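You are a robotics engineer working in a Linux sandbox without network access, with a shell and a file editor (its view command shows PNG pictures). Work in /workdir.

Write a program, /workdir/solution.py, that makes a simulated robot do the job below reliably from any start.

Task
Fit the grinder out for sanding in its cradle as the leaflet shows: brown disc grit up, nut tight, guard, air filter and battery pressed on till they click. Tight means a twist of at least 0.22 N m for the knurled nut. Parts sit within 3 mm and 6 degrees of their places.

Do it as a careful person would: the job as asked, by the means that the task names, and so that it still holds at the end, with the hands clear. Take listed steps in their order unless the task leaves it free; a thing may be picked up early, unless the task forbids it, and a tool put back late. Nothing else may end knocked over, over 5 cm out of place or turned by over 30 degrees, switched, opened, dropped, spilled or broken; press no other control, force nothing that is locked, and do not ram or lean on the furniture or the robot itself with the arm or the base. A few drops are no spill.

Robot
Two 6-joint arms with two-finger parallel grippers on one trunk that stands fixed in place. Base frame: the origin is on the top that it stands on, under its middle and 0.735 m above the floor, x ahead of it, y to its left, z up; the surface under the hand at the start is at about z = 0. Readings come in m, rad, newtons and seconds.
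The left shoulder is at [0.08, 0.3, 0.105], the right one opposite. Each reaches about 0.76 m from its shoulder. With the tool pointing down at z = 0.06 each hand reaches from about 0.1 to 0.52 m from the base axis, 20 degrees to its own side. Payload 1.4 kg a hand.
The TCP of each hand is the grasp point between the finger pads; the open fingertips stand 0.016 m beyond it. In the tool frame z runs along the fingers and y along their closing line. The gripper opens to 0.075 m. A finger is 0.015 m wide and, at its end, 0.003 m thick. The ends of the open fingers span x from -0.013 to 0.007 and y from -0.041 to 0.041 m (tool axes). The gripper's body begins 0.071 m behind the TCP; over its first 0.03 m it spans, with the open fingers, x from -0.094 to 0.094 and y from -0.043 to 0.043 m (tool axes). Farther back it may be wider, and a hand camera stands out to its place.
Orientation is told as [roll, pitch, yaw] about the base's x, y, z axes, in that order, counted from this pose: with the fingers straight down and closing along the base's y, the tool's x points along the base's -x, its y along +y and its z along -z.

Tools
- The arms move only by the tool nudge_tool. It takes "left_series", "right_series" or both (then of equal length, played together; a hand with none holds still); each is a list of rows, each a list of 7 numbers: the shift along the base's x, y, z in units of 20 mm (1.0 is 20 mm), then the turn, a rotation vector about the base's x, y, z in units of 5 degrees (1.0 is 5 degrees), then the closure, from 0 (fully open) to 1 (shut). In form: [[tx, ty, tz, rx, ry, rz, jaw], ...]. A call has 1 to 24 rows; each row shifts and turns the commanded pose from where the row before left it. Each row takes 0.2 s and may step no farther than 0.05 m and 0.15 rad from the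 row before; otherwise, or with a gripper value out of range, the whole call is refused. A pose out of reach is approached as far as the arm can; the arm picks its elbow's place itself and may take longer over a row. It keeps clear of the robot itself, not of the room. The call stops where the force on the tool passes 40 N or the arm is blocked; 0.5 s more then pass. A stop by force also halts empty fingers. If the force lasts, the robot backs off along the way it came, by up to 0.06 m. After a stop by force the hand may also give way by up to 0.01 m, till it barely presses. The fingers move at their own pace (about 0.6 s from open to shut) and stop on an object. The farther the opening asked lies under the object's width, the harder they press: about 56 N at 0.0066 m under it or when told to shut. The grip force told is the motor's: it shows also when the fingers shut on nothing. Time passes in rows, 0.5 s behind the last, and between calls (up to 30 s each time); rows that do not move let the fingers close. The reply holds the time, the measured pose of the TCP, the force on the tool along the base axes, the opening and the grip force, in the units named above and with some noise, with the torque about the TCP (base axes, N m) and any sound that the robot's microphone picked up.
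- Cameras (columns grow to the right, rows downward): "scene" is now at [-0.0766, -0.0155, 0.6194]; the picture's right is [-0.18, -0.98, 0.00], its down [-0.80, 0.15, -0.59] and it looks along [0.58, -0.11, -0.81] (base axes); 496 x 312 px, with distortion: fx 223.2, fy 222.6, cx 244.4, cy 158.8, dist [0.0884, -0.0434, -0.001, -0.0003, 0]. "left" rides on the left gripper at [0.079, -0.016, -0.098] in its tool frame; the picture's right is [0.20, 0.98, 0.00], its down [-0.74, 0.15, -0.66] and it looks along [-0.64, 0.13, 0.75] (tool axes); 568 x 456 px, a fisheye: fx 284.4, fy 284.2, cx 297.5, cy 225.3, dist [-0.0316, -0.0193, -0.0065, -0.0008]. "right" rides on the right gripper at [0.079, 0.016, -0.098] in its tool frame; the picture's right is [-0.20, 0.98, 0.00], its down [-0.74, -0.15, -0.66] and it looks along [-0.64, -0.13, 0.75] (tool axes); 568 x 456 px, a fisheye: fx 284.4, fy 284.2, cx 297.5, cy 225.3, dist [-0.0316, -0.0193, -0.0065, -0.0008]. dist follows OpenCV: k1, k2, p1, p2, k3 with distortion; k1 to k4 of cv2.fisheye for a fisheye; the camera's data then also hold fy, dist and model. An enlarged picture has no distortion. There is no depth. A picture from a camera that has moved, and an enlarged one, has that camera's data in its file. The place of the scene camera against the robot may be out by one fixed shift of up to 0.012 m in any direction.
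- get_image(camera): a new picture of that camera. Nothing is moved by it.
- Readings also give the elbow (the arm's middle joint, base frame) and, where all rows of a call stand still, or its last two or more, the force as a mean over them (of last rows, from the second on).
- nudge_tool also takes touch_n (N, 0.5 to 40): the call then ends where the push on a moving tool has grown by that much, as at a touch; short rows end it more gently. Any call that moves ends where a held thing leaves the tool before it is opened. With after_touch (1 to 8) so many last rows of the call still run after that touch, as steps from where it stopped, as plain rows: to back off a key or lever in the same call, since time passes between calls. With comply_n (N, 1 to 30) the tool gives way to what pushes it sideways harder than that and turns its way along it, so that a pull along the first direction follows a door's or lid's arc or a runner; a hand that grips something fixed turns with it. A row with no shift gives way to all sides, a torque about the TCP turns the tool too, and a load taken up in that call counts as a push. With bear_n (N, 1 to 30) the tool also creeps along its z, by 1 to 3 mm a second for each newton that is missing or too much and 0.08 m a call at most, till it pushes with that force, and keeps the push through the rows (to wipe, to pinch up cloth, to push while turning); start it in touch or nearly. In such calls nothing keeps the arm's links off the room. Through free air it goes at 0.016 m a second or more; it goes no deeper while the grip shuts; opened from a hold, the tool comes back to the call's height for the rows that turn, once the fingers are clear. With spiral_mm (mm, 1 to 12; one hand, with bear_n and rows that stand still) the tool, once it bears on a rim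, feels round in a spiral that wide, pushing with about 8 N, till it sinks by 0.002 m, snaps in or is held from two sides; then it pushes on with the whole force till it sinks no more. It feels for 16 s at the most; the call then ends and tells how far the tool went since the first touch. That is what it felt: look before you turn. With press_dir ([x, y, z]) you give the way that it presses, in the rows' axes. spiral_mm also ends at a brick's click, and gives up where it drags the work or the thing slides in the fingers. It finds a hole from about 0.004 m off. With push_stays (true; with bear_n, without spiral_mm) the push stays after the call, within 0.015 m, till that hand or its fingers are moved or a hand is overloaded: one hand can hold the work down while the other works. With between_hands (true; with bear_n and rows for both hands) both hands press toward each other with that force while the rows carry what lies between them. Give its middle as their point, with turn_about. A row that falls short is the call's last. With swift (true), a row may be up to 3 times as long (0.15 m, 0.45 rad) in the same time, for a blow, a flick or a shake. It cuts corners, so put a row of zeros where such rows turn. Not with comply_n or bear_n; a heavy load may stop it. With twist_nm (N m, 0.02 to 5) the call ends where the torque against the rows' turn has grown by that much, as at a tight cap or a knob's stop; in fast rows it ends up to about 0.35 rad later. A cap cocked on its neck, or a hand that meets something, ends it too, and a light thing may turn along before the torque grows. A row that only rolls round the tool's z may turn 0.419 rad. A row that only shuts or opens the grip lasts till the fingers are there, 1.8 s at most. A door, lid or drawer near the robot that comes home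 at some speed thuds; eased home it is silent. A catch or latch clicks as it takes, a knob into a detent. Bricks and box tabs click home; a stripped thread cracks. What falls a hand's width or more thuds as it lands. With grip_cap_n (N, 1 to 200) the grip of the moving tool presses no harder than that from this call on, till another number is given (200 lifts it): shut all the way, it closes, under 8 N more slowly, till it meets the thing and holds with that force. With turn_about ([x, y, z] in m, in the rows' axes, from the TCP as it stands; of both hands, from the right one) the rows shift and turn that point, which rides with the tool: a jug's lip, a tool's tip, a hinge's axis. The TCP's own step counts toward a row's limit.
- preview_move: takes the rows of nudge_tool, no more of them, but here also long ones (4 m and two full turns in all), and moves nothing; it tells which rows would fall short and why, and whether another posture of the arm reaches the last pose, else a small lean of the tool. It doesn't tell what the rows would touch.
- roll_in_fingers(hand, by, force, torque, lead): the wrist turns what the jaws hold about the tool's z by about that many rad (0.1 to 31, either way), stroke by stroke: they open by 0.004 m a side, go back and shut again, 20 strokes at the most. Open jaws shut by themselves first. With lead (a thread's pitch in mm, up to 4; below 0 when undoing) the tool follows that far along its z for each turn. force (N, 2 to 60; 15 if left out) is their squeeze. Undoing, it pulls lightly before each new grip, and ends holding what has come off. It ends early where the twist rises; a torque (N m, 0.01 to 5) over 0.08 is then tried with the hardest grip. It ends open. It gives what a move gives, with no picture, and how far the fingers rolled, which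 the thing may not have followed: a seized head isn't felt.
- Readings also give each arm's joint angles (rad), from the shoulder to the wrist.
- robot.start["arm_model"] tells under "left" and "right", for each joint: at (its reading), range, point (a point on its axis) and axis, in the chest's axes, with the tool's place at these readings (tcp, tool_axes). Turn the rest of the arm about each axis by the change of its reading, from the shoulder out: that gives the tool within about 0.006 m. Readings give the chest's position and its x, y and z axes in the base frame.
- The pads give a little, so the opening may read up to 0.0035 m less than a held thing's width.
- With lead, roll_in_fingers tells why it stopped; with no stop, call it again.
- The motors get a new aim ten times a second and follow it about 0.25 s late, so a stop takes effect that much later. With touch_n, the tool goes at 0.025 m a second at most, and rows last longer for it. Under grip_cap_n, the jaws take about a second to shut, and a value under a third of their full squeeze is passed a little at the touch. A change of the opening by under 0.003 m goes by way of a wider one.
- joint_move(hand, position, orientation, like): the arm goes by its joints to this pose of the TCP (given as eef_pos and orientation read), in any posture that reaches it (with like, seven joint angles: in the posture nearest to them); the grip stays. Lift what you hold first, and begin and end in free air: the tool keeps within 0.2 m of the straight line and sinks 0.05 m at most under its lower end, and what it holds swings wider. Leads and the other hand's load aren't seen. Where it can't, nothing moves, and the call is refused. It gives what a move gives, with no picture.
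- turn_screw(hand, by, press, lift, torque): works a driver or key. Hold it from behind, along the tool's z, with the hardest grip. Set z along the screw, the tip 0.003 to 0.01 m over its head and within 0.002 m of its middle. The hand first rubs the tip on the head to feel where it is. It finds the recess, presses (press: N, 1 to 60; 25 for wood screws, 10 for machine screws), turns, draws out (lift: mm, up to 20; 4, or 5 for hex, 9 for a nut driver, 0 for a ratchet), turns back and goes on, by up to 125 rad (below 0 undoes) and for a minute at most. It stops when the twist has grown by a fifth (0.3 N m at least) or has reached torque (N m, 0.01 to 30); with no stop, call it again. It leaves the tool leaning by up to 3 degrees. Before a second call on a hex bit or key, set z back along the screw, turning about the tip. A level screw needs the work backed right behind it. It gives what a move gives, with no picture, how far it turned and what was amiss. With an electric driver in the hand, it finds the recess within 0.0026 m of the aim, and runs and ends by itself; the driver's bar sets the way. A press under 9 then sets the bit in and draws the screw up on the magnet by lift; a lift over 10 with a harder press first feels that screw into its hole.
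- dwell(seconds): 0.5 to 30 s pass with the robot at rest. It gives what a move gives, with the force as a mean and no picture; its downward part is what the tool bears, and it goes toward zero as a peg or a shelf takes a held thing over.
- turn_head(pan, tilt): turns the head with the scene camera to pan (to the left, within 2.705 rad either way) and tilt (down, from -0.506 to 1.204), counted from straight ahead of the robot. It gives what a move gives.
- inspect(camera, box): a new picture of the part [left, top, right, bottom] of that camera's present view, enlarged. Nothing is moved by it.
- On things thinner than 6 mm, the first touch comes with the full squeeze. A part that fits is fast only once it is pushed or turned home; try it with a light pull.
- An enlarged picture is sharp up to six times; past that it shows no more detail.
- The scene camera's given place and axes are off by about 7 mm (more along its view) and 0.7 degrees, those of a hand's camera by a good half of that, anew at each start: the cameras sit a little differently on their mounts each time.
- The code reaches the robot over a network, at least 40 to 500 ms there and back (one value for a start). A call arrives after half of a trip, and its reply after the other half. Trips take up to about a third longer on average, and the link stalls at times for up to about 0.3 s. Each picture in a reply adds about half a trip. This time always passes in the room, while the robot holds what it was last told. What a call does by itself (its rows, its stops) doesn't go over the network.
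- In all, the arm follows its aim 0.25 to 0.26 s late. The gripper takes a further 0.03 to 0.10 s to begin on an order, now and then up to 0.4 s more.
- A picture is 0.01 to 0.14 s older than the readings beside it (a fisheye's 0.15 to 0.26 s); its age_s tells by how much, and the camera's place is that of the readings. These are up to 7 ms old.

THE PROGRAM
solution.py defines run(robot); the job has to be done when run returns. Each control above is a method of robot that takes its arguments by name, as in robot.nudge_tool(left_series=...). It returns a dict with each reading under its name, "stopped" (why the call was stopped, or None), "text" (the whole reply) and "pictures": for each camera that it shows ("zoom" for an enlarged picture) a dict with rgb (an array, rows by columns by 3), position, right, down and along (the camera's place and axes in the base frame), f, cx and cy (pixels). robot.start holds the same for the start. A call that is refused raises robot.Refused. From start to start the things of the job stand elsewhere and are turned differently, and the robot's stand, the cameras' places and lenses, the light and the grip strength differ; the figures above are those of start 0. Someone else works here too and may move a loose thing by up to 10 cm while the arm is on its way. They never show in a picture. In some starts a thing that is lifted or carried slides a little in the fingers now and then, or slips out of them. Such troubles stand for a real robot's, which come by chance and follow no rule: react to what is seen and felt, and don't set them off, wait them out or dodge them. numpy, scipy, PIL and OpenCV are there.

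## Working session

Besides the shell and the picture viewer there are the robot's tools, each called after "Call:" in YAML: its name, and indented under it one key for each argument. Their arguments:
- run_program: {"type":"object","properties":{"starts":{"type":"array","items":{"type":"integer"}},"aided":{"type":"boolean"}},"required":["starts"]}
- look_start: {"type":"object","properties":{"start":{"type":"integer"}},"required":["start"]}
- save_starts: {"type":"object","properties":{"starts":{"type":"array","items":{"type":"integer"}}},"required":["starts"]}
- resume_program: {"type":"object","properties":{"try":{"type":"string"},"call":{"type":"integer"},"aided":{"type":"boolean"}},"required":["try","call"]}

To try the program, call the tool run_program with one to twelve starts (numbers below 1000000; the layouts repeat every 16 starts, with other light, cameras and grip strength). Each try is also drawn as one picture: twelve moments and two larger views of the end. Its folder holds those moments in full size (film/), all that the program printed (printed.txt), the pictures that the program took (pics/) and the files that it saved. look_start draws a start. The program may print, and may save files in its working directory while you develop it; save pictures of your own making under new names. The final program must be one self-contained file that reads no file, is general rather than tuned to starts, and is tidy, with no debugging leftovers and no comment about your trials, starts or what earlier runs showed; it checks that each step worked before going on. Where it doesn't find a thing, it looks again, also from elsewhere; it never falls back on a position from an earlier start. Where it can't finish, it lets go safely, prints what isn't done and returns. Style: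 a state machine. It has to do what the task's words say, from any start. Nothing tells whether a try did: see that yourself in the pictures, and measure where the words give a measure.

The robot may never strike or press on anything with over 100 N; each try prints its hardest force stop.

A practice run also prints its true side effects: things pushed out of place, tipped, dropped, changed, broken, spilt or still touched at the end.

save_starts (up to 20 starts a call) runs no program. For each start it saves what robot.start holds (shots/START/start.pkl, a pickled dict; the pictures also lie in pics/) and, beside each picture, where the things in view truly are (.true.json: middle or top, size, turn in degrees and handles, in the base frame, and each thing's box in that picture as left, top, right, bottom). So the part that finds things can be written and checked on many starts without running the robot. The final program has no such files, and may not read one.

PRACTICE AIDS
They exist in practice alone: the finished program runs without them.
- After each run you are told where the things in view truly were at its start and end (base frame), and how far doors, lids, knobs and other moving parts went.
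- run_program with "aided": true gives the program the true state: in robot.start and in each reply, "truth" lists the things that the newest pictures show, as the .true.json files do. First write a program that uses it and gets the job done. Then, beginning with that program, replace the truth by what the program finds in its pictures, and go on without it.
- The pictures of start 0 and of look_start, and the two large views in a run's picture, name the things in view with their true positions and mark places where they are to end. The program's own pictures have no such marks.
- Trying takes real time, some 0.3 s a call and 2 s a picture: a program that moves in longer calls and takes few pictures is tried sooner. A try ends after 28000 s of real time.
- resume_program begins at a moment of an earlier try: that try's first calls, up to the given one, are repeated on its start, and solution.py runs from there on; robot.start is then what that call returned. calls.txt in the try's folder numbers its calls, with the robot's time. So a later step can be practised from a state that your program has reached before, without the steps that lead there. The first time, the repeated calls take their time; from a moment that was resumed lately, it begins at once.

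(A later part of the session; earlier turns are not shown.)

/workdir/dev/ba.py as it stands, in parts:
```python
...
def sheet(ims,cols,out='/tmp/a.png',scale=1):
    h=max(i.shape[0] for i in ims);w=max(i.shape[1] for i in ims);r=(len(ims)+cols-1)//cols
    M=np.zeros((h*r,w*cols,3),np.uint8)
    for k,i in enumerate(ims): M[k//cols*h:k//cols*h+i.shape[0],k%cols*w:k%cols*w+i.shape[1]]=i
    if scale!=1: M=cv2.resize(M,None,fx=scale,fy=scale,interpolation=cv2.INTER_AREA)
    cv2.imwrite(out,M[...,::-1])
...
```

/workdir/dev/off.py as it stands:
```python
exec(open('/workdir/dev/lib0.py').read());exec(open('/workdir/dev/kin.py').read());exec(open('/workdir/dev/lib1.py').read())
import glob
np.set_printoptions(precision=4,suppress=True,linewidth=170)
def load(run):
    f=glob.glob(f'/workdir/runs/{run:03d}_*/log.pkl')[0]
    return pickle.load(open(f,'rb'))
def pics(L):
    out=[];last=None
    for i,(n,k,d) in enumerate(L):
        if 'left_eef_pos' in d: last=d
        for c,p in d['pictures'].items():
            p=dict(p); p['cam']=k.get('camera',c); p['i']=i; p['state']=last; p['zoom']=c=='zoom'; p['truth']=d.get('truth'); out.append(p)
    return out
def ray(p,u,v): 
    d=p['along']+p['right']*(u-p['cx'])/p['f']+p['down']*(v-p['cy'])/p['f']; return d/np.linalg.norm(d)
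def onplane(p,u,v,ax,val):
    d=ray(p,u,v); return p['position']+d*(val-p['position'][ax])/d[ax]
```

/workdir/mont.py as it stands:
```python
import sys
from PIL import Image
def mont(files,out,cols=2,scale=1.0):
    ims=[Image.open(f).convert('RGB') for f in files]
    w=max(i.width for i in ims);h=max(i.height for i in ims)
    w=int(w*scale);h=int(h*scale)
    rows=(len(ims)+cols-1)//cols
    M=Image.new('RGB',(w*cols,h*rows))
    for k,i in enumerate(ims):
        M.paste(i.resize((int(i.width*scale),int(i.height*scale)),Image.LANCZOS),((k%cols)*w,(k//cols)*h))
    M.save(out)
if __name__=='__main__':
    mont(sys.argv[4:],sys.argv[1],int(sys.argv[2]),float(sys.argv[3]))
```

Call:
run_program:
  starts: [16,17,18,19,20,21,22,23]
  aided: true

```text
start 16: the program ran to its end; ended at 12 s after 12 calls; force stops 0; side effects: none; picture: runs/007_start16/film.png
truly, at the start (base frame, m): steel flange middle [0.204, 0.011, 0.004], turned 80.0 degrees; red backing pad middle [0.28, 0.14, 0.069], turned -90.0 degrees; brown sanding disc middle [0.42, 0.14, 0.061], turned -90.0 degrees; black guard middle [0.282, -0.467, 0.027], turned 73.0 degrees; knurled nut middle [0.416, 0.071, 0.007], turned -121.0 degrees; orange air filter middle [0.123, -0.175, 0.022], turned 45.0 degrees; battery pack middle [0.272, -0.17, 0.05], turned -176.0 degrees; blue sanding disc middle [0.36, 0.27, 0.061], turned -90.0 degrees; cordless grinder middle [0.411, -0.106, 0.096], turned -90.0 degrees; torch middle [0.67, 0.34, 0.022], turned -102.0 degrees; leaflet middle [0.66, -0.058, 0.133], turned -89.0 degrees; lid middle [0.67, -0.57, 0.153], turned -80.0 degrees; penetrating oil can middle [0.67, -0.57, 0.081], turned -80.0 degrees
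truly, at the end (base frame, m): steel flange middle [0.204, 0.011, 0.004], turned 80.0 degrees; red backing pad middle [0.28, 0.14, 0.069], turned -90.0 degrees; brown sanding disc middle [0.42, 0.14, 0.061], turned -90.0 degrees; black guard middle [0.282, -0.467, 0.027], turned 73.0 degrees; knurled nut middle [0.416, 0.071, 0.007], turned -121.0 degrees; orange air filter middle [0.123, -0.175, 0.022], turned 45.0 degrees; battery pack middle [0.272, -0.17, 0.05], turned -176.0 degrees; blue sanding disc middle [0.36, 0.27, 0.061], turned -90.0 degrees; lid middle [0.67, -0.57, 0.153], turned -80.0 degrees

start 17: the program ran to its end; ended at 11 s after 12 calls; force stops 0; side effects: none; picture: runs/007_start17/film.png
truly, at the start (base frame, m): steel flange middle [0.276, 0.173, 0.004], turned 78.0 degrees; red backing pad middle [0.28, 0.24, 0.069], turned -90.0 degrees; brown sanding disc middle [0.42, 0.24, 0.061], turned -90.0 degrees; black guard middle [0.193, -0.317, 0.027], turned -173.0 degrees; knurled nut middle [0.316, -0.274, 0.007], turned 83.0 degrees; orange air filter middle [0.197, -0.071, 0.022], turned 14.0 degrees; battery pack middle [0.512, -0.333, 0.05], turned 126.0 degrees; blue sanding disc middle [0.36, 0.37, 0.061], turned -90.0 degrees; cordless grinder middle [0.411, -0.006, 0.096], turned -90.0 degrees; torch middle [0.67, 0.44, 0.022], turned -102.0 degrees; leaflet middle [0.631, 0.068, 0.133], turned -94.0 degrees; lid middle [0.67, -0.47, 0.153], turned -80.0 degrees; penetrating oil can middle [0.67, -0.47, 0.081], turned -80.0 degrees
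truly, at the end (base frame, m): steel flange middle [0.276, 0.173, 0.004], turned 78.0 degrees; red backing pad middle [0.28, 0.24, 0.069], turned -90.0 degrees; brown sanding disc middle [0.42, 0.24, 0.061], turned -90.0 degrees; black guard middle [0.193, -0.317, 0.027], turned -173.0 degrees; knurled nut middle [0.316, -0.274, 0.007], turned 83.0 degrees; orange air filter middle [0.197, -0.071, 0.022], turned 14.0 degrees; battery pack middle [0.512, -0.333, 0.05], turned 126.0 degrees; blue sanding disc middle [0.36, 0.37, 0.061], turned -90.0 degrees; lid middle [0.67, -0.47, 0.153], turned -80.0 degrees; penetrating oil can middle [0.67, -0.47, 0.081], turned -80.0 degrees

start 18: the program ran to its end; ended at 11 s after 12 calls; force stops 0; side effects: none; picture: runs/007_start18/film.png
truly, at the start (base frame, m): steel flange middle [0.266, -0.083, 0.004], turned -161.0 degrees; red backing pad middle [0.28, 0.24, 0.069], turned -90.0 degrees; brown sanding disc middle [0.42, 0.24, 0.061], turned -90.0 degrees; black guard middle [0.259, -0.251, 0.027], turned -76.0 degrees; knurled nut middle [0.465, 0.019, 0.007], turned 35.0 degrees; orange air filter middle [0.257, 0.081, 0.022], turned 110.0 degrees; battery pack middle [0.512, -0.233, 0.05], turned 68.0 degrees; blue sanding disc middle [0.36, 0.37, 0.061], turned -90.0 degrees; cordless grinder middle [0.411, -0.006, 0.096], turned -90.0 degrees; torch middle [0.67, 0.44, 0.022], turned -102.0 degrees; lid middle [0.67, -0.47, 0.153], turned -80.0 degrees; penetrating oil can middle [0.67, -0.47, 0.081], turned -80.0 degrees; leaflet middle [0.636, 0.059, 0.133], turned -85.0 degrees
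truly, at the end (base frame, m): steel flange middle [0.266, -0.083, 0.004], turned -161.0 degrees; red backing pad middle [0.28, 0.24, 0.069], turned -90.0 degrees; brown sanding disc middle [0.42, 0.24, 0.061], turned -90.0 degrees; black guard middle [0.259, -0.251, 0.027], turned -76.0 degrees; knurled nut middle [0.465, 0.019, 0.007], turned 35.0 degrees; orange air filter middle [0.257, 0.081, 0.022], turned 110.0 degrees; battery pack middle [0.512, -0.233, 0.05], turned 68.0 degrees; blue sanding disc middle [0.36, 0.37, 0.061], turned -90.0 degrees; lid middle [0.67, -0.47, 0.153], turned -80.0 degrees; penetrating oil can middle [0.67, -0.47, 0.081], turned -80.0 degrees

start 19: the program ran to its end; ended at 15 s after 12 calls; force stops 0; side effects: none; picture: runs/007_start19/film.png
truly, at the start (base frame, m): steel flange middle [0.451, 0.125, 0.004], turned -169.0 degrees; red backing pad middle [0.28, 0.24, 0.069], turned -90.0 degrees; brown sanding disc middle [0.42, 0.24, 0.061], turned -90.0 degrees; black guard middle [0.168, -0.156, 0.027], turned 80.0 degrees; knurled nut middle [0.463, 0.047, 0.007], turned 98.0 degrees; orange air filter middle [0.128, 0.039, 0.022], turned 142.0 degrees; battery pack middle [0.427, -0.332, 0.05], turned -32.0 degrees; blue sanding disc middle [0.36, 0.37, 0.061], turned -90.0 degrees; cordless grinder middle [0.411, -0.006, 0.096], turned -90.0 degrees; torch middle [0.67, 0.44, 0.022], turned -102.0 degrees; lid middle [0.67, -0.47, 0.153], turned -80.0 degrees; leaflet middle [0.666, 0.095, 0.133], turned -91.0 degrees; penetrating oil can middle [0.67, -0.47, 0.081], turned -80.0 degrees
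truly, at the end (base frame, m): steel flange middle [0.451, 0.125, 0.004], turned -169.0 degrees; red backing pad middle [0.28, 0.24, 0.069], turned -90.0 degrees; brown sanding disc middle [0.42, 0.24, 0.061], turned -90.0 degrees; black guard middle [0.168, -0.156, 0.027], turned 80.0 degrees; knurled nut middle [0.463, 0.047, 0.007], turned 98.0 degrees; orange air filter middle [0.128, 0.039, 0.022], turned 142.0 degrees; battery pack middle [0.427, -0.332, 0.05], turned -32.0 degrees; blue sanding disc middle [0.36, 0.37, 0.061], turned -90.0 degrees; lid middle [0.67, -0.47, 0.153], turned -80.0 degrees; penetrating oil can middle [0.67, -0.47, 0.081], turned -80.0 degrees

start 20: the program ran to its end; ended at 11 s after 12 calls; force stops 0; side effects: none; picture: runs/007_start20/film.png
truly, at the start (base frame, m): steel flange middle [0.266, 0.071, 0.004], turned -172.0 degrees; red backing pad middle [0.28, 0.24, 0.069], turned -90.0 degrees; brown sanding disc middle [0.42, 0.24, 0.061], turned -90.0 degrees; black guard middle [0.118, -0.108, 0.027], turned 0.0 degrees; knurled nut middle [0.312, -0.285, 0.007], turned 119.0 degrees; orange air filter middle [0.536, -0.317, 0.022], turned -178.0 degrees; battery pack middle [0.418, -0.188, 0.05], turned -3.0 degrees; blue sanding disc middle [0.36, 0.37, 0.061], turned -90.0 degrees; cordless grinder middle [0.411, -0.006, 0.096], turned -90.0 degrees; torch middle [0.67, 0.44, 0.022], turned -102.0 degrees; lid middle [0.67, -0.47, 0.153], turned -80.0 degrees; penetrating oil can middle [0.67, -0.47, 0.081], turned -80.0 degrees; leaflet middle [0.625, 0.035, 0.133], turned -95.0 degrees
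truly, at the end (base frame, m): steel flange middle [0.266, 0.071, 0.004], turned -172.0 degrees; red backing pad middle [0.28, 0.24, 0.069], turned -90.0 degrees; brown sanding disc middle [0.42, 0.24, 0.061], turned -90.0 degrees; black guard middle [0.118, -0.108, 0.027], turned 0.0 degrees; knurled nut middle [0.312, -0.285, 0.007], turned 119.0 degrees; orange air filter middle [0.536, -0.317, 0.022], turned -178.0 degrees; battery pack middle [0.418, -0.188, 0.05], turned -3.0 degrees; blue sanding disc middle [0.36, 0.37, 0.061], turned -90.0 degrees; lid middle [0.67, -0.47, 0.153], turned -80.0 degrees; penetrating oil can middle [0.67, -0.47, 0.081], turned -80.0 degrees

start 21: the program ran to its end; ended at 14 s after 12 calls; force stops 0; side effects: none; picture: runs/007_start21/film.png
truly, at the start (base frame, m): steel flange middle [0.274, 0.01, 0.004], turned -48.0 degrees; red backing pad middle [0.28, 0.24, 0.069], turned -90.0 degrees; brown sanding disc middle [0.42, 0.24, 0.061], turned -90.0 degrees; black guard middle [0.418, -0.328, 0.027], turned 77.0 degrees; knurled nut middle [0.196, -0.077, 0.007], turned 147.0 degrees; orange air filter middle [0.22, 0.15, 0.022], turned 92.0 degrees; battery pack middle [0.409, -0.198, 0.05], turned 64.0 degrees; blue sanding disc middle [0.36, 0.37, 0.061], turned -90.0 degrees; cordless grinder middle [0.411, -0.006, 0.096], turned -90.0 degrees; torch middle [0.67, 0.44, 0.022], turned -102.0 degrees; lid middle [0.67, -0.47, 0.153], turned -80.0 degrees; penetrating oil can middle [0.67, -0.47, 0.081], turned -80.0 degrees; leaflet middle [0.631, -0.026, 0.133], turned -91.0 degrees
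truly, at the end (base frame, m): steel flange middle [0.274, 0.01, 0.004], turned -48.0 degrees; red backing pad middle [0.28, 0.24, 0.069], turned -90.0 degrees; brown sanding disc middle [0.42, 0.24, 0.061], turned -90.0 degrees; black guard middle [0.418, -0.328, 0.027], turned 77.0 degrees; knurled nut middle [0.196, -0.077, 0.007], turned 147.0 degrees; orange air filter middle [0.22, 0.15, 0.022], turned 92.0 degrees; battery pack middle [0.409, -0.198, 0.05], turned 64.0 degrees; blue sanding disc middle [0.36, 0.37, 0.061], turned -90.0 degrees; lid middle [0.67, -0.47, 0.153], turned -80.0 degrees; penetrating oil can middle [0.67, -0.47, 0.081], turned -80.0 degrees

start 22: the program ran to its end; ended at 10 s after 12 calls; force stops 0; side effects: none; picture: runs/007_start22/film.png
truly, at the start (base frame, m): steel flange middle [0.082, 0.124, 0.004], turned -48.0 degrees; red backing pad middle [0.28, 0.24, 0.069], turned -90.0 degrees; brown sanding disc middle [0.42, 0.24, 0.061], turned -90.0 degrees; black guard middle [0.346, -0.379, 0.027], turned -16.0 degrees; knurled nut middle [0.271, -0.128, 0.007], turned -115.0 degrees; orange air filter middle [0.212, 0.032, 0.022], turned -35.0 degrees; battery pack middle [0.472, -0.26, 0.05], turned -13.0 degrees; blue sanding disc middle [0.36, 0.37, 0.061], turned -90.0 degrees; cordless grinder middle [0.411, -0.006, 0.096], turned -90.0 degrees; torch middle [0.67, 0.44, 0.022], turned -102.0 degrees; lid middle [0.67, -0.47, 0.153], turned -80.0 degrees; penetrating oil can middle [0.67, -0.47, 0.081], turned -80.0 degrees; leaflet middle [0.639, 0.017, 0.133], turned -83.0 degrees
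truly, at the end (base frame, m): steel flange middle [0.082, 0.124, 0.004], turned -48.0 degrees; red backing pad middle [0.28, 0.24, 0.069], turned -90.0 degrees; brown sanding disc middle [0.42, 0.24, 0.061], turned -90.0 degrees; black guard middle [0.346, -0.379, 0.027], turned -16.0 degrees; knurled nut middle [0.271, -0.128, 0.007], turned -115.0 degrees; orange air filter middle [0.212, 0.032, 0.022], turned -35.0 degrees; battery pack middle [0.472, -0.26, 0.05], turned -13.0 degrees; blue sanding disc middle [0.36, 0.37, 0.061], turned -90.0 degrees; lid middle [0.67, -0.47, 0.153], turned -80.0 degrees; penetrating oil can middle [0.67, -0.47, 0.081], turned -80.0 degrees

start 23: the program ran to its end; ended at 18 s after 12 calls; force stops 0; side effects: none; picture: runs/007_start23/film.png
truly, at the start (base frame, m): steel flange middle [0.346, 0.186, 0.004], turned -5.0 degrees; red backing pad middle [0.28, 0.24, 0.069], turned -90.0 degrees; brown sanding disc middle [0.42, 0.24, 0.061], turned -90.0 degrees; black guard middle [0.256, -0.306, 0.027], turned 89.0 degrees; knurled nut middle [0.492, -0.063, 0.007], turned 174.0 degrees; orange air filter middle [0.261, -0.116, 0.022], turned -46.0 degrees; battery pack middle [0.393, -0.411, 0.05], turned 170.0 degrees; blue sanding disc middle [0.36, 0.37, 0.061], turned -90.0 degrees; cordless grinder middle [0.411, -0.006, 0.096], turned -90.0 degrees; torch middle [0.67, 0.44, 0.022], turned -102.0 degrees; lid middle [0.67, -0.47, 0.153], turned -80.0 degrees; penetrating oil can middle [0.67, -0.47, 0.081], turned -80.0 degrees; leaflet middle [0.647, -0.002, 0.133], turned -90.0 degrees
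truly, at the end (base frame, m): steel flange middle [0.346, 0.186, 0.004], turned -5.0 degrees; red backing pad middle [0.28, 0.24, 0.069], turned -90.0 degrees; brown sanding disc middle [0.42, 0.24, 0.061], turned -90.0 degrees; black guard middle [0.256, -0.306, 0.027], turned 89.0 degrees; knurled nut middle [0.492, -0.063, 0.007], turned 174.0 degrees; orange air filter middle [0.261, -0.116, 0.022], turned -46.0 degrees; battery pack middle [0.393, -0.411, 0.05], turned 170.0 degrees; blue sanding disc middle [0.36, 0.37, 0.061], turned -90.0 degrees; lid middle [0.67, -0.47, 0.153], turned -80.0 degrees; penetrating oil can middle [0.67, -0.47, 0.081], turned -80.0 degrees
```

Call:
run_program:
  starts: [24,25,26,27,28,29,30,31]
  aided: true

```text
start 24: the program ran to its end; ended at 12 s after 12 calls; force stops 0; side effects: none; picture: runs/008_start24/film.png
truly, at the start (base frame, m): steel flange middle [0.245, 0.145, 0.004], turned -68.0 degrees; red backing pad middle [0.28, 0.24, 0.069], turned -90.0 degrees; brown sanding disc middle [0.42, 0.24, 0.061], turned -90.0 degrees; black guard middle [0.256, -0.237, 0.027], turned -147.0 degrees; knurled nut middle [0.486, 0.088, 0.007], turned 169.0 degrees; orange air filter middle [0.385, -0.252, 0.022], turned 146.0 degrees; battery pack middle [0.515, -0.236, 0.05], turned 176.0 degrees; blue sanding disc middle [0.36, 0.37, 0.061], turned -90.0 degrees; cordless grinder middle [0.411, -0.006, 0.096], turned -90.0 degrees; torch middle [0.67, 0.44, 0.022], turned -102.0 degrees; lid middle [0.67, -0.47, 0.153], turned -80.0 degrees; penetrating oil can middle [0.67, -0.47, 0.081], turned -80.0 degrees; leaflet middle [0.661, -0.019, 0.133], turned -89.0 degrees
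truly, at the end (base frame, m): steel flange middle [0.245, 0.145, 0.004], turned -68.0 degrees; red backing pad middle [0.28, 0.24, 0.069], turned -90.0 degrees; brown sanding disc middle [0.42, 0.24, 0.061], turned -90.0 degrees; black guard middle [0.256, -0.237, 0.027], turned -147.0 degrees; knurled nut middle [0.486, 0.088, 0.007], turned 169.0 degrees; orange air filter middle [0.385, -0.252, 0.022], turned 146.0 degrees; battery pack middle [0.515, -0.236, 0.05], turned 176.0 degrees; blue sanding disc middle [0.36, 0.37, 0.061], turned -90.0 degrees; lid middle [0.67, -0.47, 0.153], turned -80.0 degrees; penetrating oil can middle [0.67, -0.47, 0.081], turned -80.0 degrees

start 25: the program ran to its end; ended at 15 s after 12 calls; force stops 0; side effects: none; picture: runs/008_start25/film.png
truly, at the start (base frame, m): steel flange middle [0.44, 0.08, 0.004], turned 91.0 degrees; red backing pad middle [0.28, 0.24, 0.069], turned -90.0 degrees; brown sanding disc middle [0.42, 0.24, 0.061], turned -90.0 degrees; black guard middle [0.198, -0.321, 0.027], turned -17.0 degrees; knurled nut middle [0.433, -0.199, 0.007], turned -1.0 degrees; orange air filter middle [0.325, -0.329, 0.022], turned 101.0 degrees; battery pack middle [0.259, -0.05, 0.05], turned 61.0 degrees; blue sanding disc middle [0.36, 0.37, 0.061], turned -90.0 degrees; cordless grinder middle [0.411, -0.006, 0.096], turned -90.0 degrees; torch middle [0.67, 0.44, 0.022], turned -102.0 degrees; lid middle [0.67, -0.47, 0.153], turned -80.0 degrees; penetrating oil can middle [0.67, -0.47, 0.081], turned -80.0 degrees; leaflet middle [0.646, -0.03, 0.133], turned -93.0 degrees
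truly, at the end (base frame, m): steel flange middle [0.44, 0.08, 0.004], turned 91.0 degrees; red backing pad middle [0.28, 0.24, 0.069], turned -90.0 degrees; brown sanding disc middle [0.42, 0.24, 0.061], turned -90.0 degrees; black guard middle [0.198, -0.321, 0.027], turned -17.0 degrees; knurled nut middle [0.433, -0.199, 0.007], turned -1.0 degrees; orange air filter middle [0.325, -0.329, 0.022], turned 101.0 degrees; battery pack middle [0.259, -0.05, 0.05], turned 61.0 degrees; blue sanding disc middle [0.36, 0.37, 0.061], turned -90.0 degrees; lid middle [0.67, -0.47, 0.153], turned -80.0 degrees; penetrating oil can middle [0.67, -0.47, 0.081], turned -80.0 degrees

start 26: the program ran to its end; ended at 11 s after 12 calls; force stops 0; side effects: none; picture: runs/008_start26/film.png
truly, at the start (base frame, m): steel flange middle [0.16, 0.165, 0.004], turned -163.0 degrees; red backing pad middle [0.28, 0.34, 0.069], turned -90.0 degrees; brown sanding disc middle [0.42, 0.34, 0.061], turned -90.0 degrees; black guard middle [0.084, -0.142, 0.027], turned -138.0 degrees; knurled nut middle [0.453, 0.198, 0.007], turned 120.0 degrees; orange air filter middle [0.262, -0.087, 0.022], turned -127.0 degrees; battery pack middle [0.43, -0.123, 0.05], turned 140.0 degrees; blue sanding disc middle [0.36, 0.47, 0.061], turned -90.0 degrees; cordless grinder middle [0.411, 0.094, 0.096], turned -90.0 degrees; lid middle [0.67, -0.37, 0.153], turned -80.0 degrees; penetrating oil can middle [0.67, -0.37, 0.081], turned -80.0 degrees; torch middle [0.67, 0.54, 0.022], turned -102.0 degrees; leaflet middle [0.643, 0.0, 0.133], turned -89.0 degrees
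truly, at the end (base frame, m): steel flange middle [0.16, 0.165, 0.004], turned -163.0 degrees; red backing pad middle [0.28, 0.34, 0.069], turned -90.0 degrees; brown sanding disc middle [0.42, 0.34, 0.061], turned -90.0 degrees; black guard middle [0.084, -0.142, 0.027], turned -138.0 degrees; knurled nut middle [0.453, 0.198, 0.007], turned 120.0 degrees; orange air filter middle [0.262, -0.087, 0.022], turned -127.0 degrees; battery pack middle [0.43, -0.123, 0.05], turned 140.0 degrees; blue sanding disc middle [0.36, 0.47, 0.061], turned -90.0 degrees; lid middle [0.67, -0.37, 0.153], turned -80.0 degrees; penetrating oil can middle [0.67, -0.37, 0.081], turned -80.0 degrees

start 27: the program ran to its end; ended at 11 s after 12 calls; force stops 0; side effects: none; picture: runs/008_start27/film.png
truly, at the start (base frame, m): steel flange middle [0.296, -0.198, 0.004], turned 159.0 degrees; red backing pad middle [0.28, 0.29, 0.069], turned -90.0 degrees; brown sanding disc middle [0.42, 0.29, 0.061], turned -90.0 degrees; black guard middle [0.213, -0.313, 0.027], turned 72.0 degrees; knurled nut middle [0.21, 0.049, 0.007], turned -42.0 degrees; orange air filter middle [0.217, -0.164, 0.022], turned -76.0 degrees; battery pack middle [0.476, -0.143, 0.05], turned -49.0 degrees; blue sanding disc middle [0.36, 0.42, 0.061], turned -90.0 degrees; cordless grinder middle [0.411, 0.044, 0.096], turned -90.0 degrees; lid middle [0.67, -0.42, 0.153], turned -80.0 degrees; penetrating oil can middle [0.67, -0.42, 0.081], turned -80.0 degrees; torch middle [0.67, 0.49, 0.022], turned -102.0 degrees; leaflet middle [0.635, 0.014, 0.133], turned -92.0 degrees
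truly, at the end (base frame, m): steel flange middle [0.296, -0.198, 0.004], turned 159.0 degrees; red backing pad middle [0.28, 0.29, 0.069], turned -90.0 degrees; brown sanding disc middle [0.42, 0.29, 0.061], turned -90.0 degrees; black guard middle [0.213, -0.313, 0.027], turned 72.0 degrees; knurled nut middle [0.21, 0.049, 0.007], turned -42.0 degrees; orange air filter middle [0.217, -0.164, 0.022], turned -76.0 degrees; battery pack middle [0.476, -0.143, 0.05], turned -49.0 degrees; blue sanding disc middle [0.36, 0.42, 0.061], turned -90.0 degrees; lid middle [0.67, -0.42, 0.153], turned -80.0 degrees; penetrating oil can middle [0.67, -0.42, 0.081], turned -80.0 degrees

start 28: the program ran to its end; ended at 12 s after 12 calls; force stops 0; side effects: none; picture: runs/008_start28/film.png
truly, at the start (base frame, m): steel flange middle [0.097, 0.07, 0.004], turned -26.0 degrees; red backing pad middle [0.28, 0.24, 0.069], turned -90.0 degrees; brown sanding disc middle [0.42, 0.24, 0.061], turned -90.0 degrees; black guard middle [0.28, -0.272, 0.027], turned 137.0 degrees; knurled nut middle [0.272, -0.019, 0.007], turned 124.0 degrees; orange air filter middle [0.417, -0.274, 0.022], turned -17.0 degrees; battery pack middle [0.503, -0.194, 0.05], turned -141.0 degrees; blue sanding disc middle [0.36, 0.37, 0.061], turned -90.0 degrees; cordless grinder middle [0.411, -0.006, 0.096], turned -90.0 degrees; torch middle [0.67, 0.44, 0.022], turned -102.0 degrees; lid middle [0.67, -0.47, 0.153], turned -80.0 degrees; penetrating oil can middle [0.67, -0.47, 0.081], turned -80.0 degrees; leaflet middle [0.658, -0.048, 0.133], turned -89.0 degrees
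truly, at the end (base frame, m): steel flange middle [0.097, 0.07, 0.004], turned -26.0 degrees; red backing pad middle [0.28, 0.24, 0.069], turned -90.0 degrees; brown sanding disc middle [0.42, 0.24, 0.061], turned -90.0 degrees; black guard middle [0.28, -0.272, 0.027], turned 137.0 degrees; knurled nut middle [0.272, -0.019, 0.007], turned 124.0 degrees; orange air filter middle [0.417, -0.274, 0.022], turned -17.0 degrees; battery pack middle [0.503, -0.194, 0.05], turned -141.0 degrees; blue sanding disc middle [0.36, 0.37, 0.061], turned -90.0 degrees; lid middle [0.67, -0.47, 0.153], turned -80.0 degrees; penetrating oil can middle [0.67, -0.47, 0.081], turned -80.0 degrees

start 29: the program ran to its end; ended at 13 s after 12 calls; force stops 0; side effects: none; picture: runs/008_start29/film.png
truly, at the start (base frame, m): steel flange middle [0.173, 0.08, 0.004], turned -133.0 degrees; red backing pad middle [0.28, 0.24, 0.069], turned -90.0 degrees; brown sanding disc middle [0.42, 0.24, 0.061], turned -90.0 degrees; black guard middle [0.134, -0.172, 0.027], turned -97.0 degrees; knurled nut middle [0.356, -0.3, 0.007], turned 121.0 degrees; orange air filter middle [0.457, -0.182, 0.022], turned 104.0 degrees; battery pack middle [0.234, -0.042, 0.05], turned 46.0 degrees; blue sanding disc middle [0.36, 0.37, 0.061], turned -90.0 degrees; cordless grinder middle [0.411, -0.006, 0.096], turned -90.0 degrees; torch middle [0.67, 0.44, 0.022], turned -102.0 degrees; lid middle [0.67, -0.47, 0.153], turned -80.0 degrees; penetrating oil can middle [0.67, -0.47, 0.081], turned -80.0 degrees; leaflet middle [0.646, 0.069, 0.133], turned -85.0 degrees
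truly, at the end (base frame, m): steel flange middle [0.173, 0.08, 0.004], turned -133.0 degrees; red backing pad middle [0.28, 0.24, 0.069], turned -90.0 degrees; brown sanding disc middle [0.42, 0.24, 0.061], turned -90.0 degrees; black guard middle [0.134, -0.172, 0.027], turned -97.0 degrees; knurled nut middle [0.356, -0.3, 0.007], turned 121.0 degrees; orange air filter middle [0.457, -0.182, 0.022], turned 104.0 degrees; battery pack middle [0.234, -0.042, 0.05], turned 46.0 degrees; blue sanding disc middle [0.36, 0.37, 0.061], turned -90.0 degrees; lid middle [0.67, -0.47, 0.153], turned -80.0 degrees; penetrating oil can middle [0.67, -0.47, 0.081], turned -80.0 degrees

start 30: the program ran to its end; ended at 13 s after 12 calls; force stops 0; side effects: none; picture: runs/008_start30/film.png
truly, at the start (base frame, m): steel flange middle [0.327, 0.106, 0.004], turned 154.0 degrees; red backing pad middle [0.28, 0.04, 0.069], turned -90.0 degrees; brown sanding disc middle [0.42, 0.04, 0.061], turned -90.0 degrees; black guard middle [0.12, -0.499, 0.027], turned -108.0 degrees; knurled nut middle [0.308, -0.49, 0.007], turned -45.0 degrees; orange air filter middle [0.172, -0.166, 0.022], turned -70.0 degrees; battery pack middle [0.491, -0.495, 0.05], turned 96.0 degrees; blue sanding disc middle [0.36, 0.17, 0.061], turned -90.0 degrees; torch middle [0.67, 0.24, 0.022], turned -102.0 degrees
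truly, at the end (base frame, m): steel flange middle [0.327, 0.106, 0.004], turned 154.0 degrees; red backing pad middle [0.28, 0.04, 0.069], turned -90.0 degrees; brown sanding disc middle [0.42, 0.04, 0.061], turned -90.0 degrees; black guard middle [0.12, -0.499, 0.027], turned -108.0 degrees; knurled nut middle [0.308, -0.49, 0.007], turned -45.0 degrees; orange air filter middle [0.172, -0.166, 0.022], turned -70.0 degrees; battery pack middle [0.491, -0.495, 0.05], turned 96.0 degrees; cordless grinder middle [0.41, -0.213, 0.096], turned -90.0 degrees; lid middle [0.67, -0.67, 0.153], turned -80.0 degrees; blue sanding disc middle [0.36, 0.17, 0.061], turned -90.0 degrees

start 31: the program ran to its end; ended at 13 s after 12 calls; force stops 0; side effects: none; picture: runs/008_start31/film.png
truly, at the start (base frame, m): steel flange middle [0.202, -0.085, 0.004], turned -5.0 degrees; red backing pad middle [0.28, 0.04, 0.069], turned -90.0 degrees; brown sanding disc middle [0.42, 0.04, 0.061], turned -90.0 degrees; black guard middle [0.154, -0.553, 0.027], turned -124.0 degrees; knurled nut middle [0.315, -0.44, 0.007], turned 158.0 degrees; orange air filter middle [0.173, -0.379, 0.022], turned 148.0 degrees; battery pack middle [0.434, -0.576, 0.05], turned -59.0 degrees; blue sanding disc middle [0.36, 0.17, 0.061], turned -90.0 degrees; torch middle [0.67, 0.24, 0.022], turned -102.0 degrees
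truly, at the end (base frame, m): steel flange middle [0.202, -0.085, 0.004], turned -5.0 degrees; red backing pad middle [0.28, 0.04, 0.069], turned -90.0 degrees; brown sanding disc middle [0.42, 0.04, 0.061], turned -90.0 degrees; black guard middle [0.154, -0.553, 0.027], turned -124.0 degrees; knurled nut middle [0.315, -0.44, 0.007], turned 158.0 degrees; orange air filter middle [0.173, -0.379, 0.022], turned 148.0 degrees; battery pack middle [0.434, -0.576, 0.05], turned -59.0 degrees; cordless grinder middle [0.41, -0.211, 0.096], turned -90.0 degrees; blue sanding disc middle [0.36, 0.17, 0.061], turned -90.0 degrees; lid middle [0.67, -0.67, 0.153], turned -80.0 degrees; leaflet middle [0.638, -0.282, 0.133], turned -96.0 degrees
```

```bash
cd /workdir && cat >> dev/off.py <<'E'
def loadrun(run,start):
    return pickle.load(open(f'/workdir/runs/{run:03d}_start{start}/log.pkl','rb'))
E
python3 - <<'E'
exec(open('/workdir/dev/ba.py').read())
ims=[]
for s in range(16,32):
    L=loadrun(7 if s<24 else 8,s); P=pics(L)
    ims.append([p for p in P if p['cam']=='scene' and not p['zoom']][-1]['rgb'][40:300])
    if s==30: print([(round(p['f']),round(p['cx']),round(p['cy'])) for p in P if p['zoom']],[round(d['real'],1) for n,k,d in L[1:]]); Z=[p['rgb'] for p in P if p['zoom']]
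sheet(ims,4,scale=0.95); sheet(Z,3,'/tmp/b.png')
E
```

```text
[(572, 666, 238), (568, 238, 238), (573, -193, 238), (569, 669, -58), (571, 238, -57), (561, -191, -57)] [1.7, 1.3, 2.0, 3.1, 1.3, 1.0, 0.9, 0.8, 0.9, 0.6, 1.2, 1.2]
```

View /tmp/a.png

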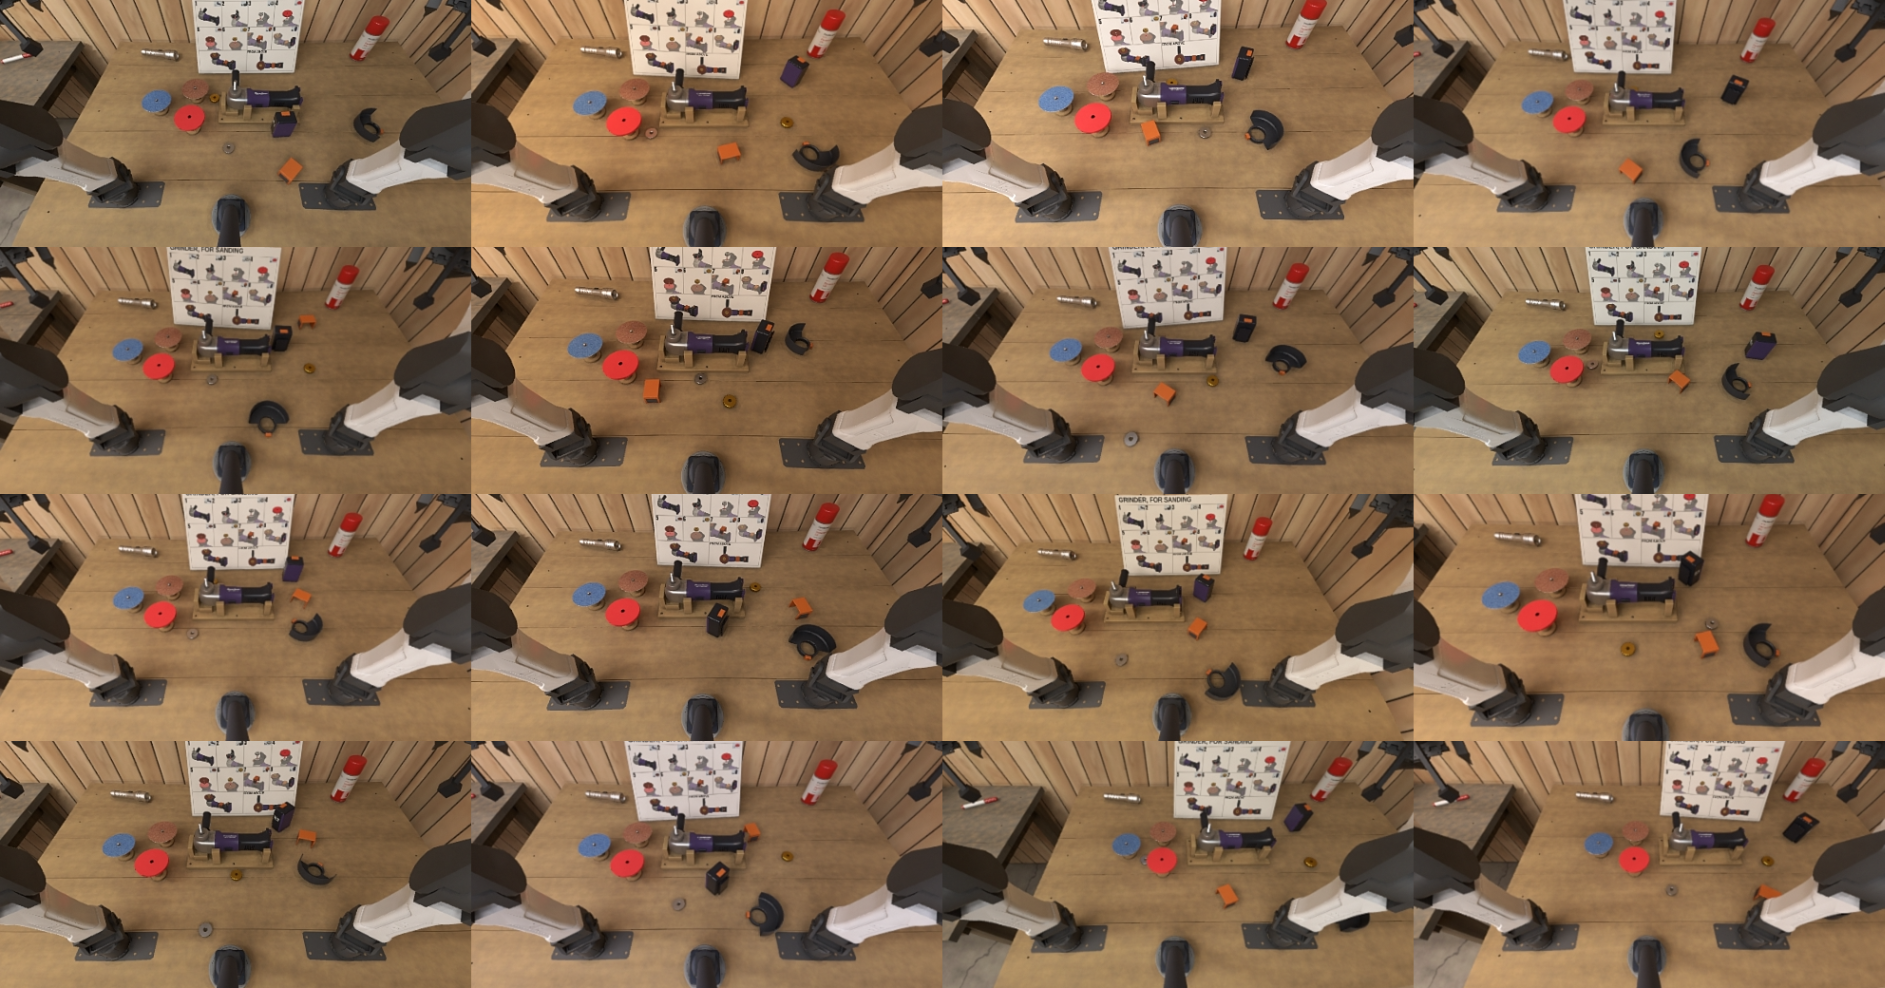

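View /tmp/b.png

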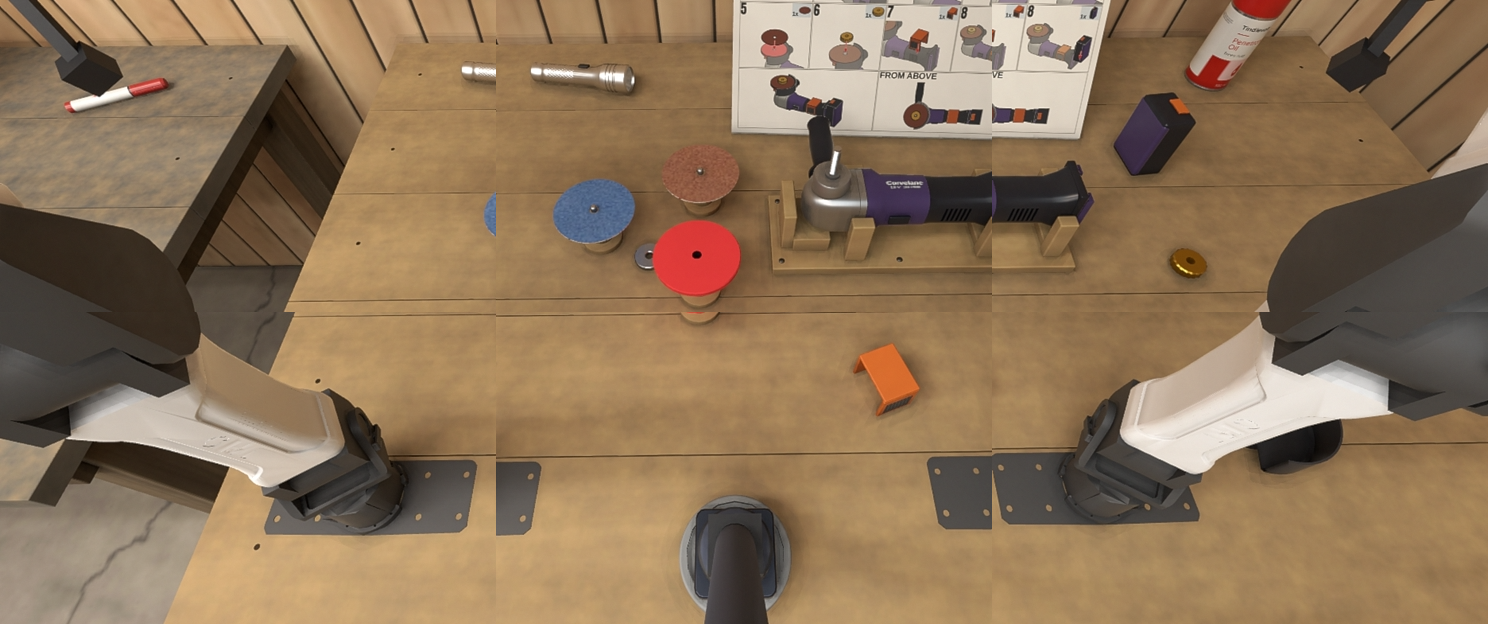

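```bash
cd /workdir && grep -h -o '"name": "cordless grinder"[^}]*' shots/14/pics/*.true.json shots/15/pics/*.true.json | tr -d '\n ' ; python3 - <<'E'
import json,glob
for f in glob.glob('/workdir/shots/1[45]/pics/*.true.json'):
    t=json.load(open(f)); t=t if isinstance(t,list) else t['things']
    print(f,[x['centre'] for x in t if 'grinder' in x['name']])
exec(open('/workdir/dev/off.py').read())
for s in range(16):
    st=pickle.load(open(f'/workdir/shots/{s}/start.pkl','rb')); print(s,st['left_eef_pos'],st['right_eef_pos'],np.round(st['right_joint angles'],2))
E
F=runs/008_start30/film; ls $F; python3 mont.py /tmp/a.png 3 0.9 $F/00* $F/01* $F/02* $F/03* $F/04* $F/11*
```

```text
/workdir/shots/14/pics/000_scene.true.json []
/workdir/shots/14/pics/000_right.true.json []
/workdir/shots/14/pics/000_left.true.json []
/workdir/shots/15/pics/000_scene.true.json []
/workdir/shots/15/pics/000_right.true.json []
/workdir/shots/15/pics/000_left.true.json []
0 [0.3985, 0.2934, 0.1132] [0.3983, -0.2938, 0.1216] [0.01 0.45 0.   1.29 1.42 1.56 0.02]
1 [0.3979, 0.2931, 0.1127] [0.3986, -0.2935, 0.1216] [0.01 0.45 0.   1.29 1.42 1.56 0.02]
2 [0.3984, 0.2937, 0.1124] [0.3978, -0.2939, 0.1211] [0.01 0.45 0.   1.29 1.42 1.56 0.01]
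3 [0.3976, 0.2936, 0.1175] [0.3991, -0.293, 0.125] [0.01 0.44 0.   1.29 1.42 1.56 0.02]
4 [0.3977, 0.2928, 0.1097] [0.3982, -0.2941, 0.121] [0.01 0.45 0.   1.29 1.42 1.56 0.02]
5 [0.398, 0.2938, 0.1133] [0.3974, -0.2929, 0.122] [0.01 0.45 0.   1.29 1.42 1.56 0.02]
6 [0.3988, 0.2939, 0.1123] [0.398, -0.2944, 0.1207] [0.01 0.45 0.   1.29 1.42 1.56 0.02]
7 [0.3973, 0.2928, 0.1131] [0.398, -0.2938, 0.1215] [0.01 0.45 0.   1.29 1.42 1.56 0.02]
8 [0.3985, 0.294, 0.1128] [0.3983, -0.2943, 0.1215] [0.01 0.45 0.   1.29 1.42 1.56 0.02]
9 [0.3971, 0.294, 0.1132] [0.3991, -0.2945, 0.1216] [0.01 0.45 0.   1.29 1.42 1.56 0.02]
10 [0.3987, 0.2937, 0.1266] [0.398, -0.2927, 0.1242] [0.01 0.44 0.   1.29 1.42 1.56 0.02]
11 [0.398, 0.293, 0.1074] [0.399, -0.2935, 0.121] [0.01 0.45 0.   1.29 1.42 1.56 0.02]
12 [0.3975, 0.293, 0.113] [0.3991, -0.2938, 0.1216] [0.01 0.45 0.   1.29 1.42 1.56 0.01]
13 [0.3983, 0.2943, 0.1277] [0.3982, -0.2926, 0.1203] [0.01 0.44 0.   1.31 1.4  1.56 0.02]
14 [0.3976, 0.2947, 0.1143] [0.1909, -0.6286, 0.1167] [-1.08  0.39  0.    1.38  1.37  1.57 -1.06]
15 [0.3978, 0.294, 0.1098] [0.1871, -0.6306, 0.1177] [-1.09  0.39  0.    1.39  1.36  1.58 -1.07]
00_0s.png
01_0s.png
02_8s.png
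03_8s.png
04_8s.png
05_8s.png
06_11s.png
07_11s.png
08_11s.png
09_11s.png
10_13s.png
11_13s.png
```

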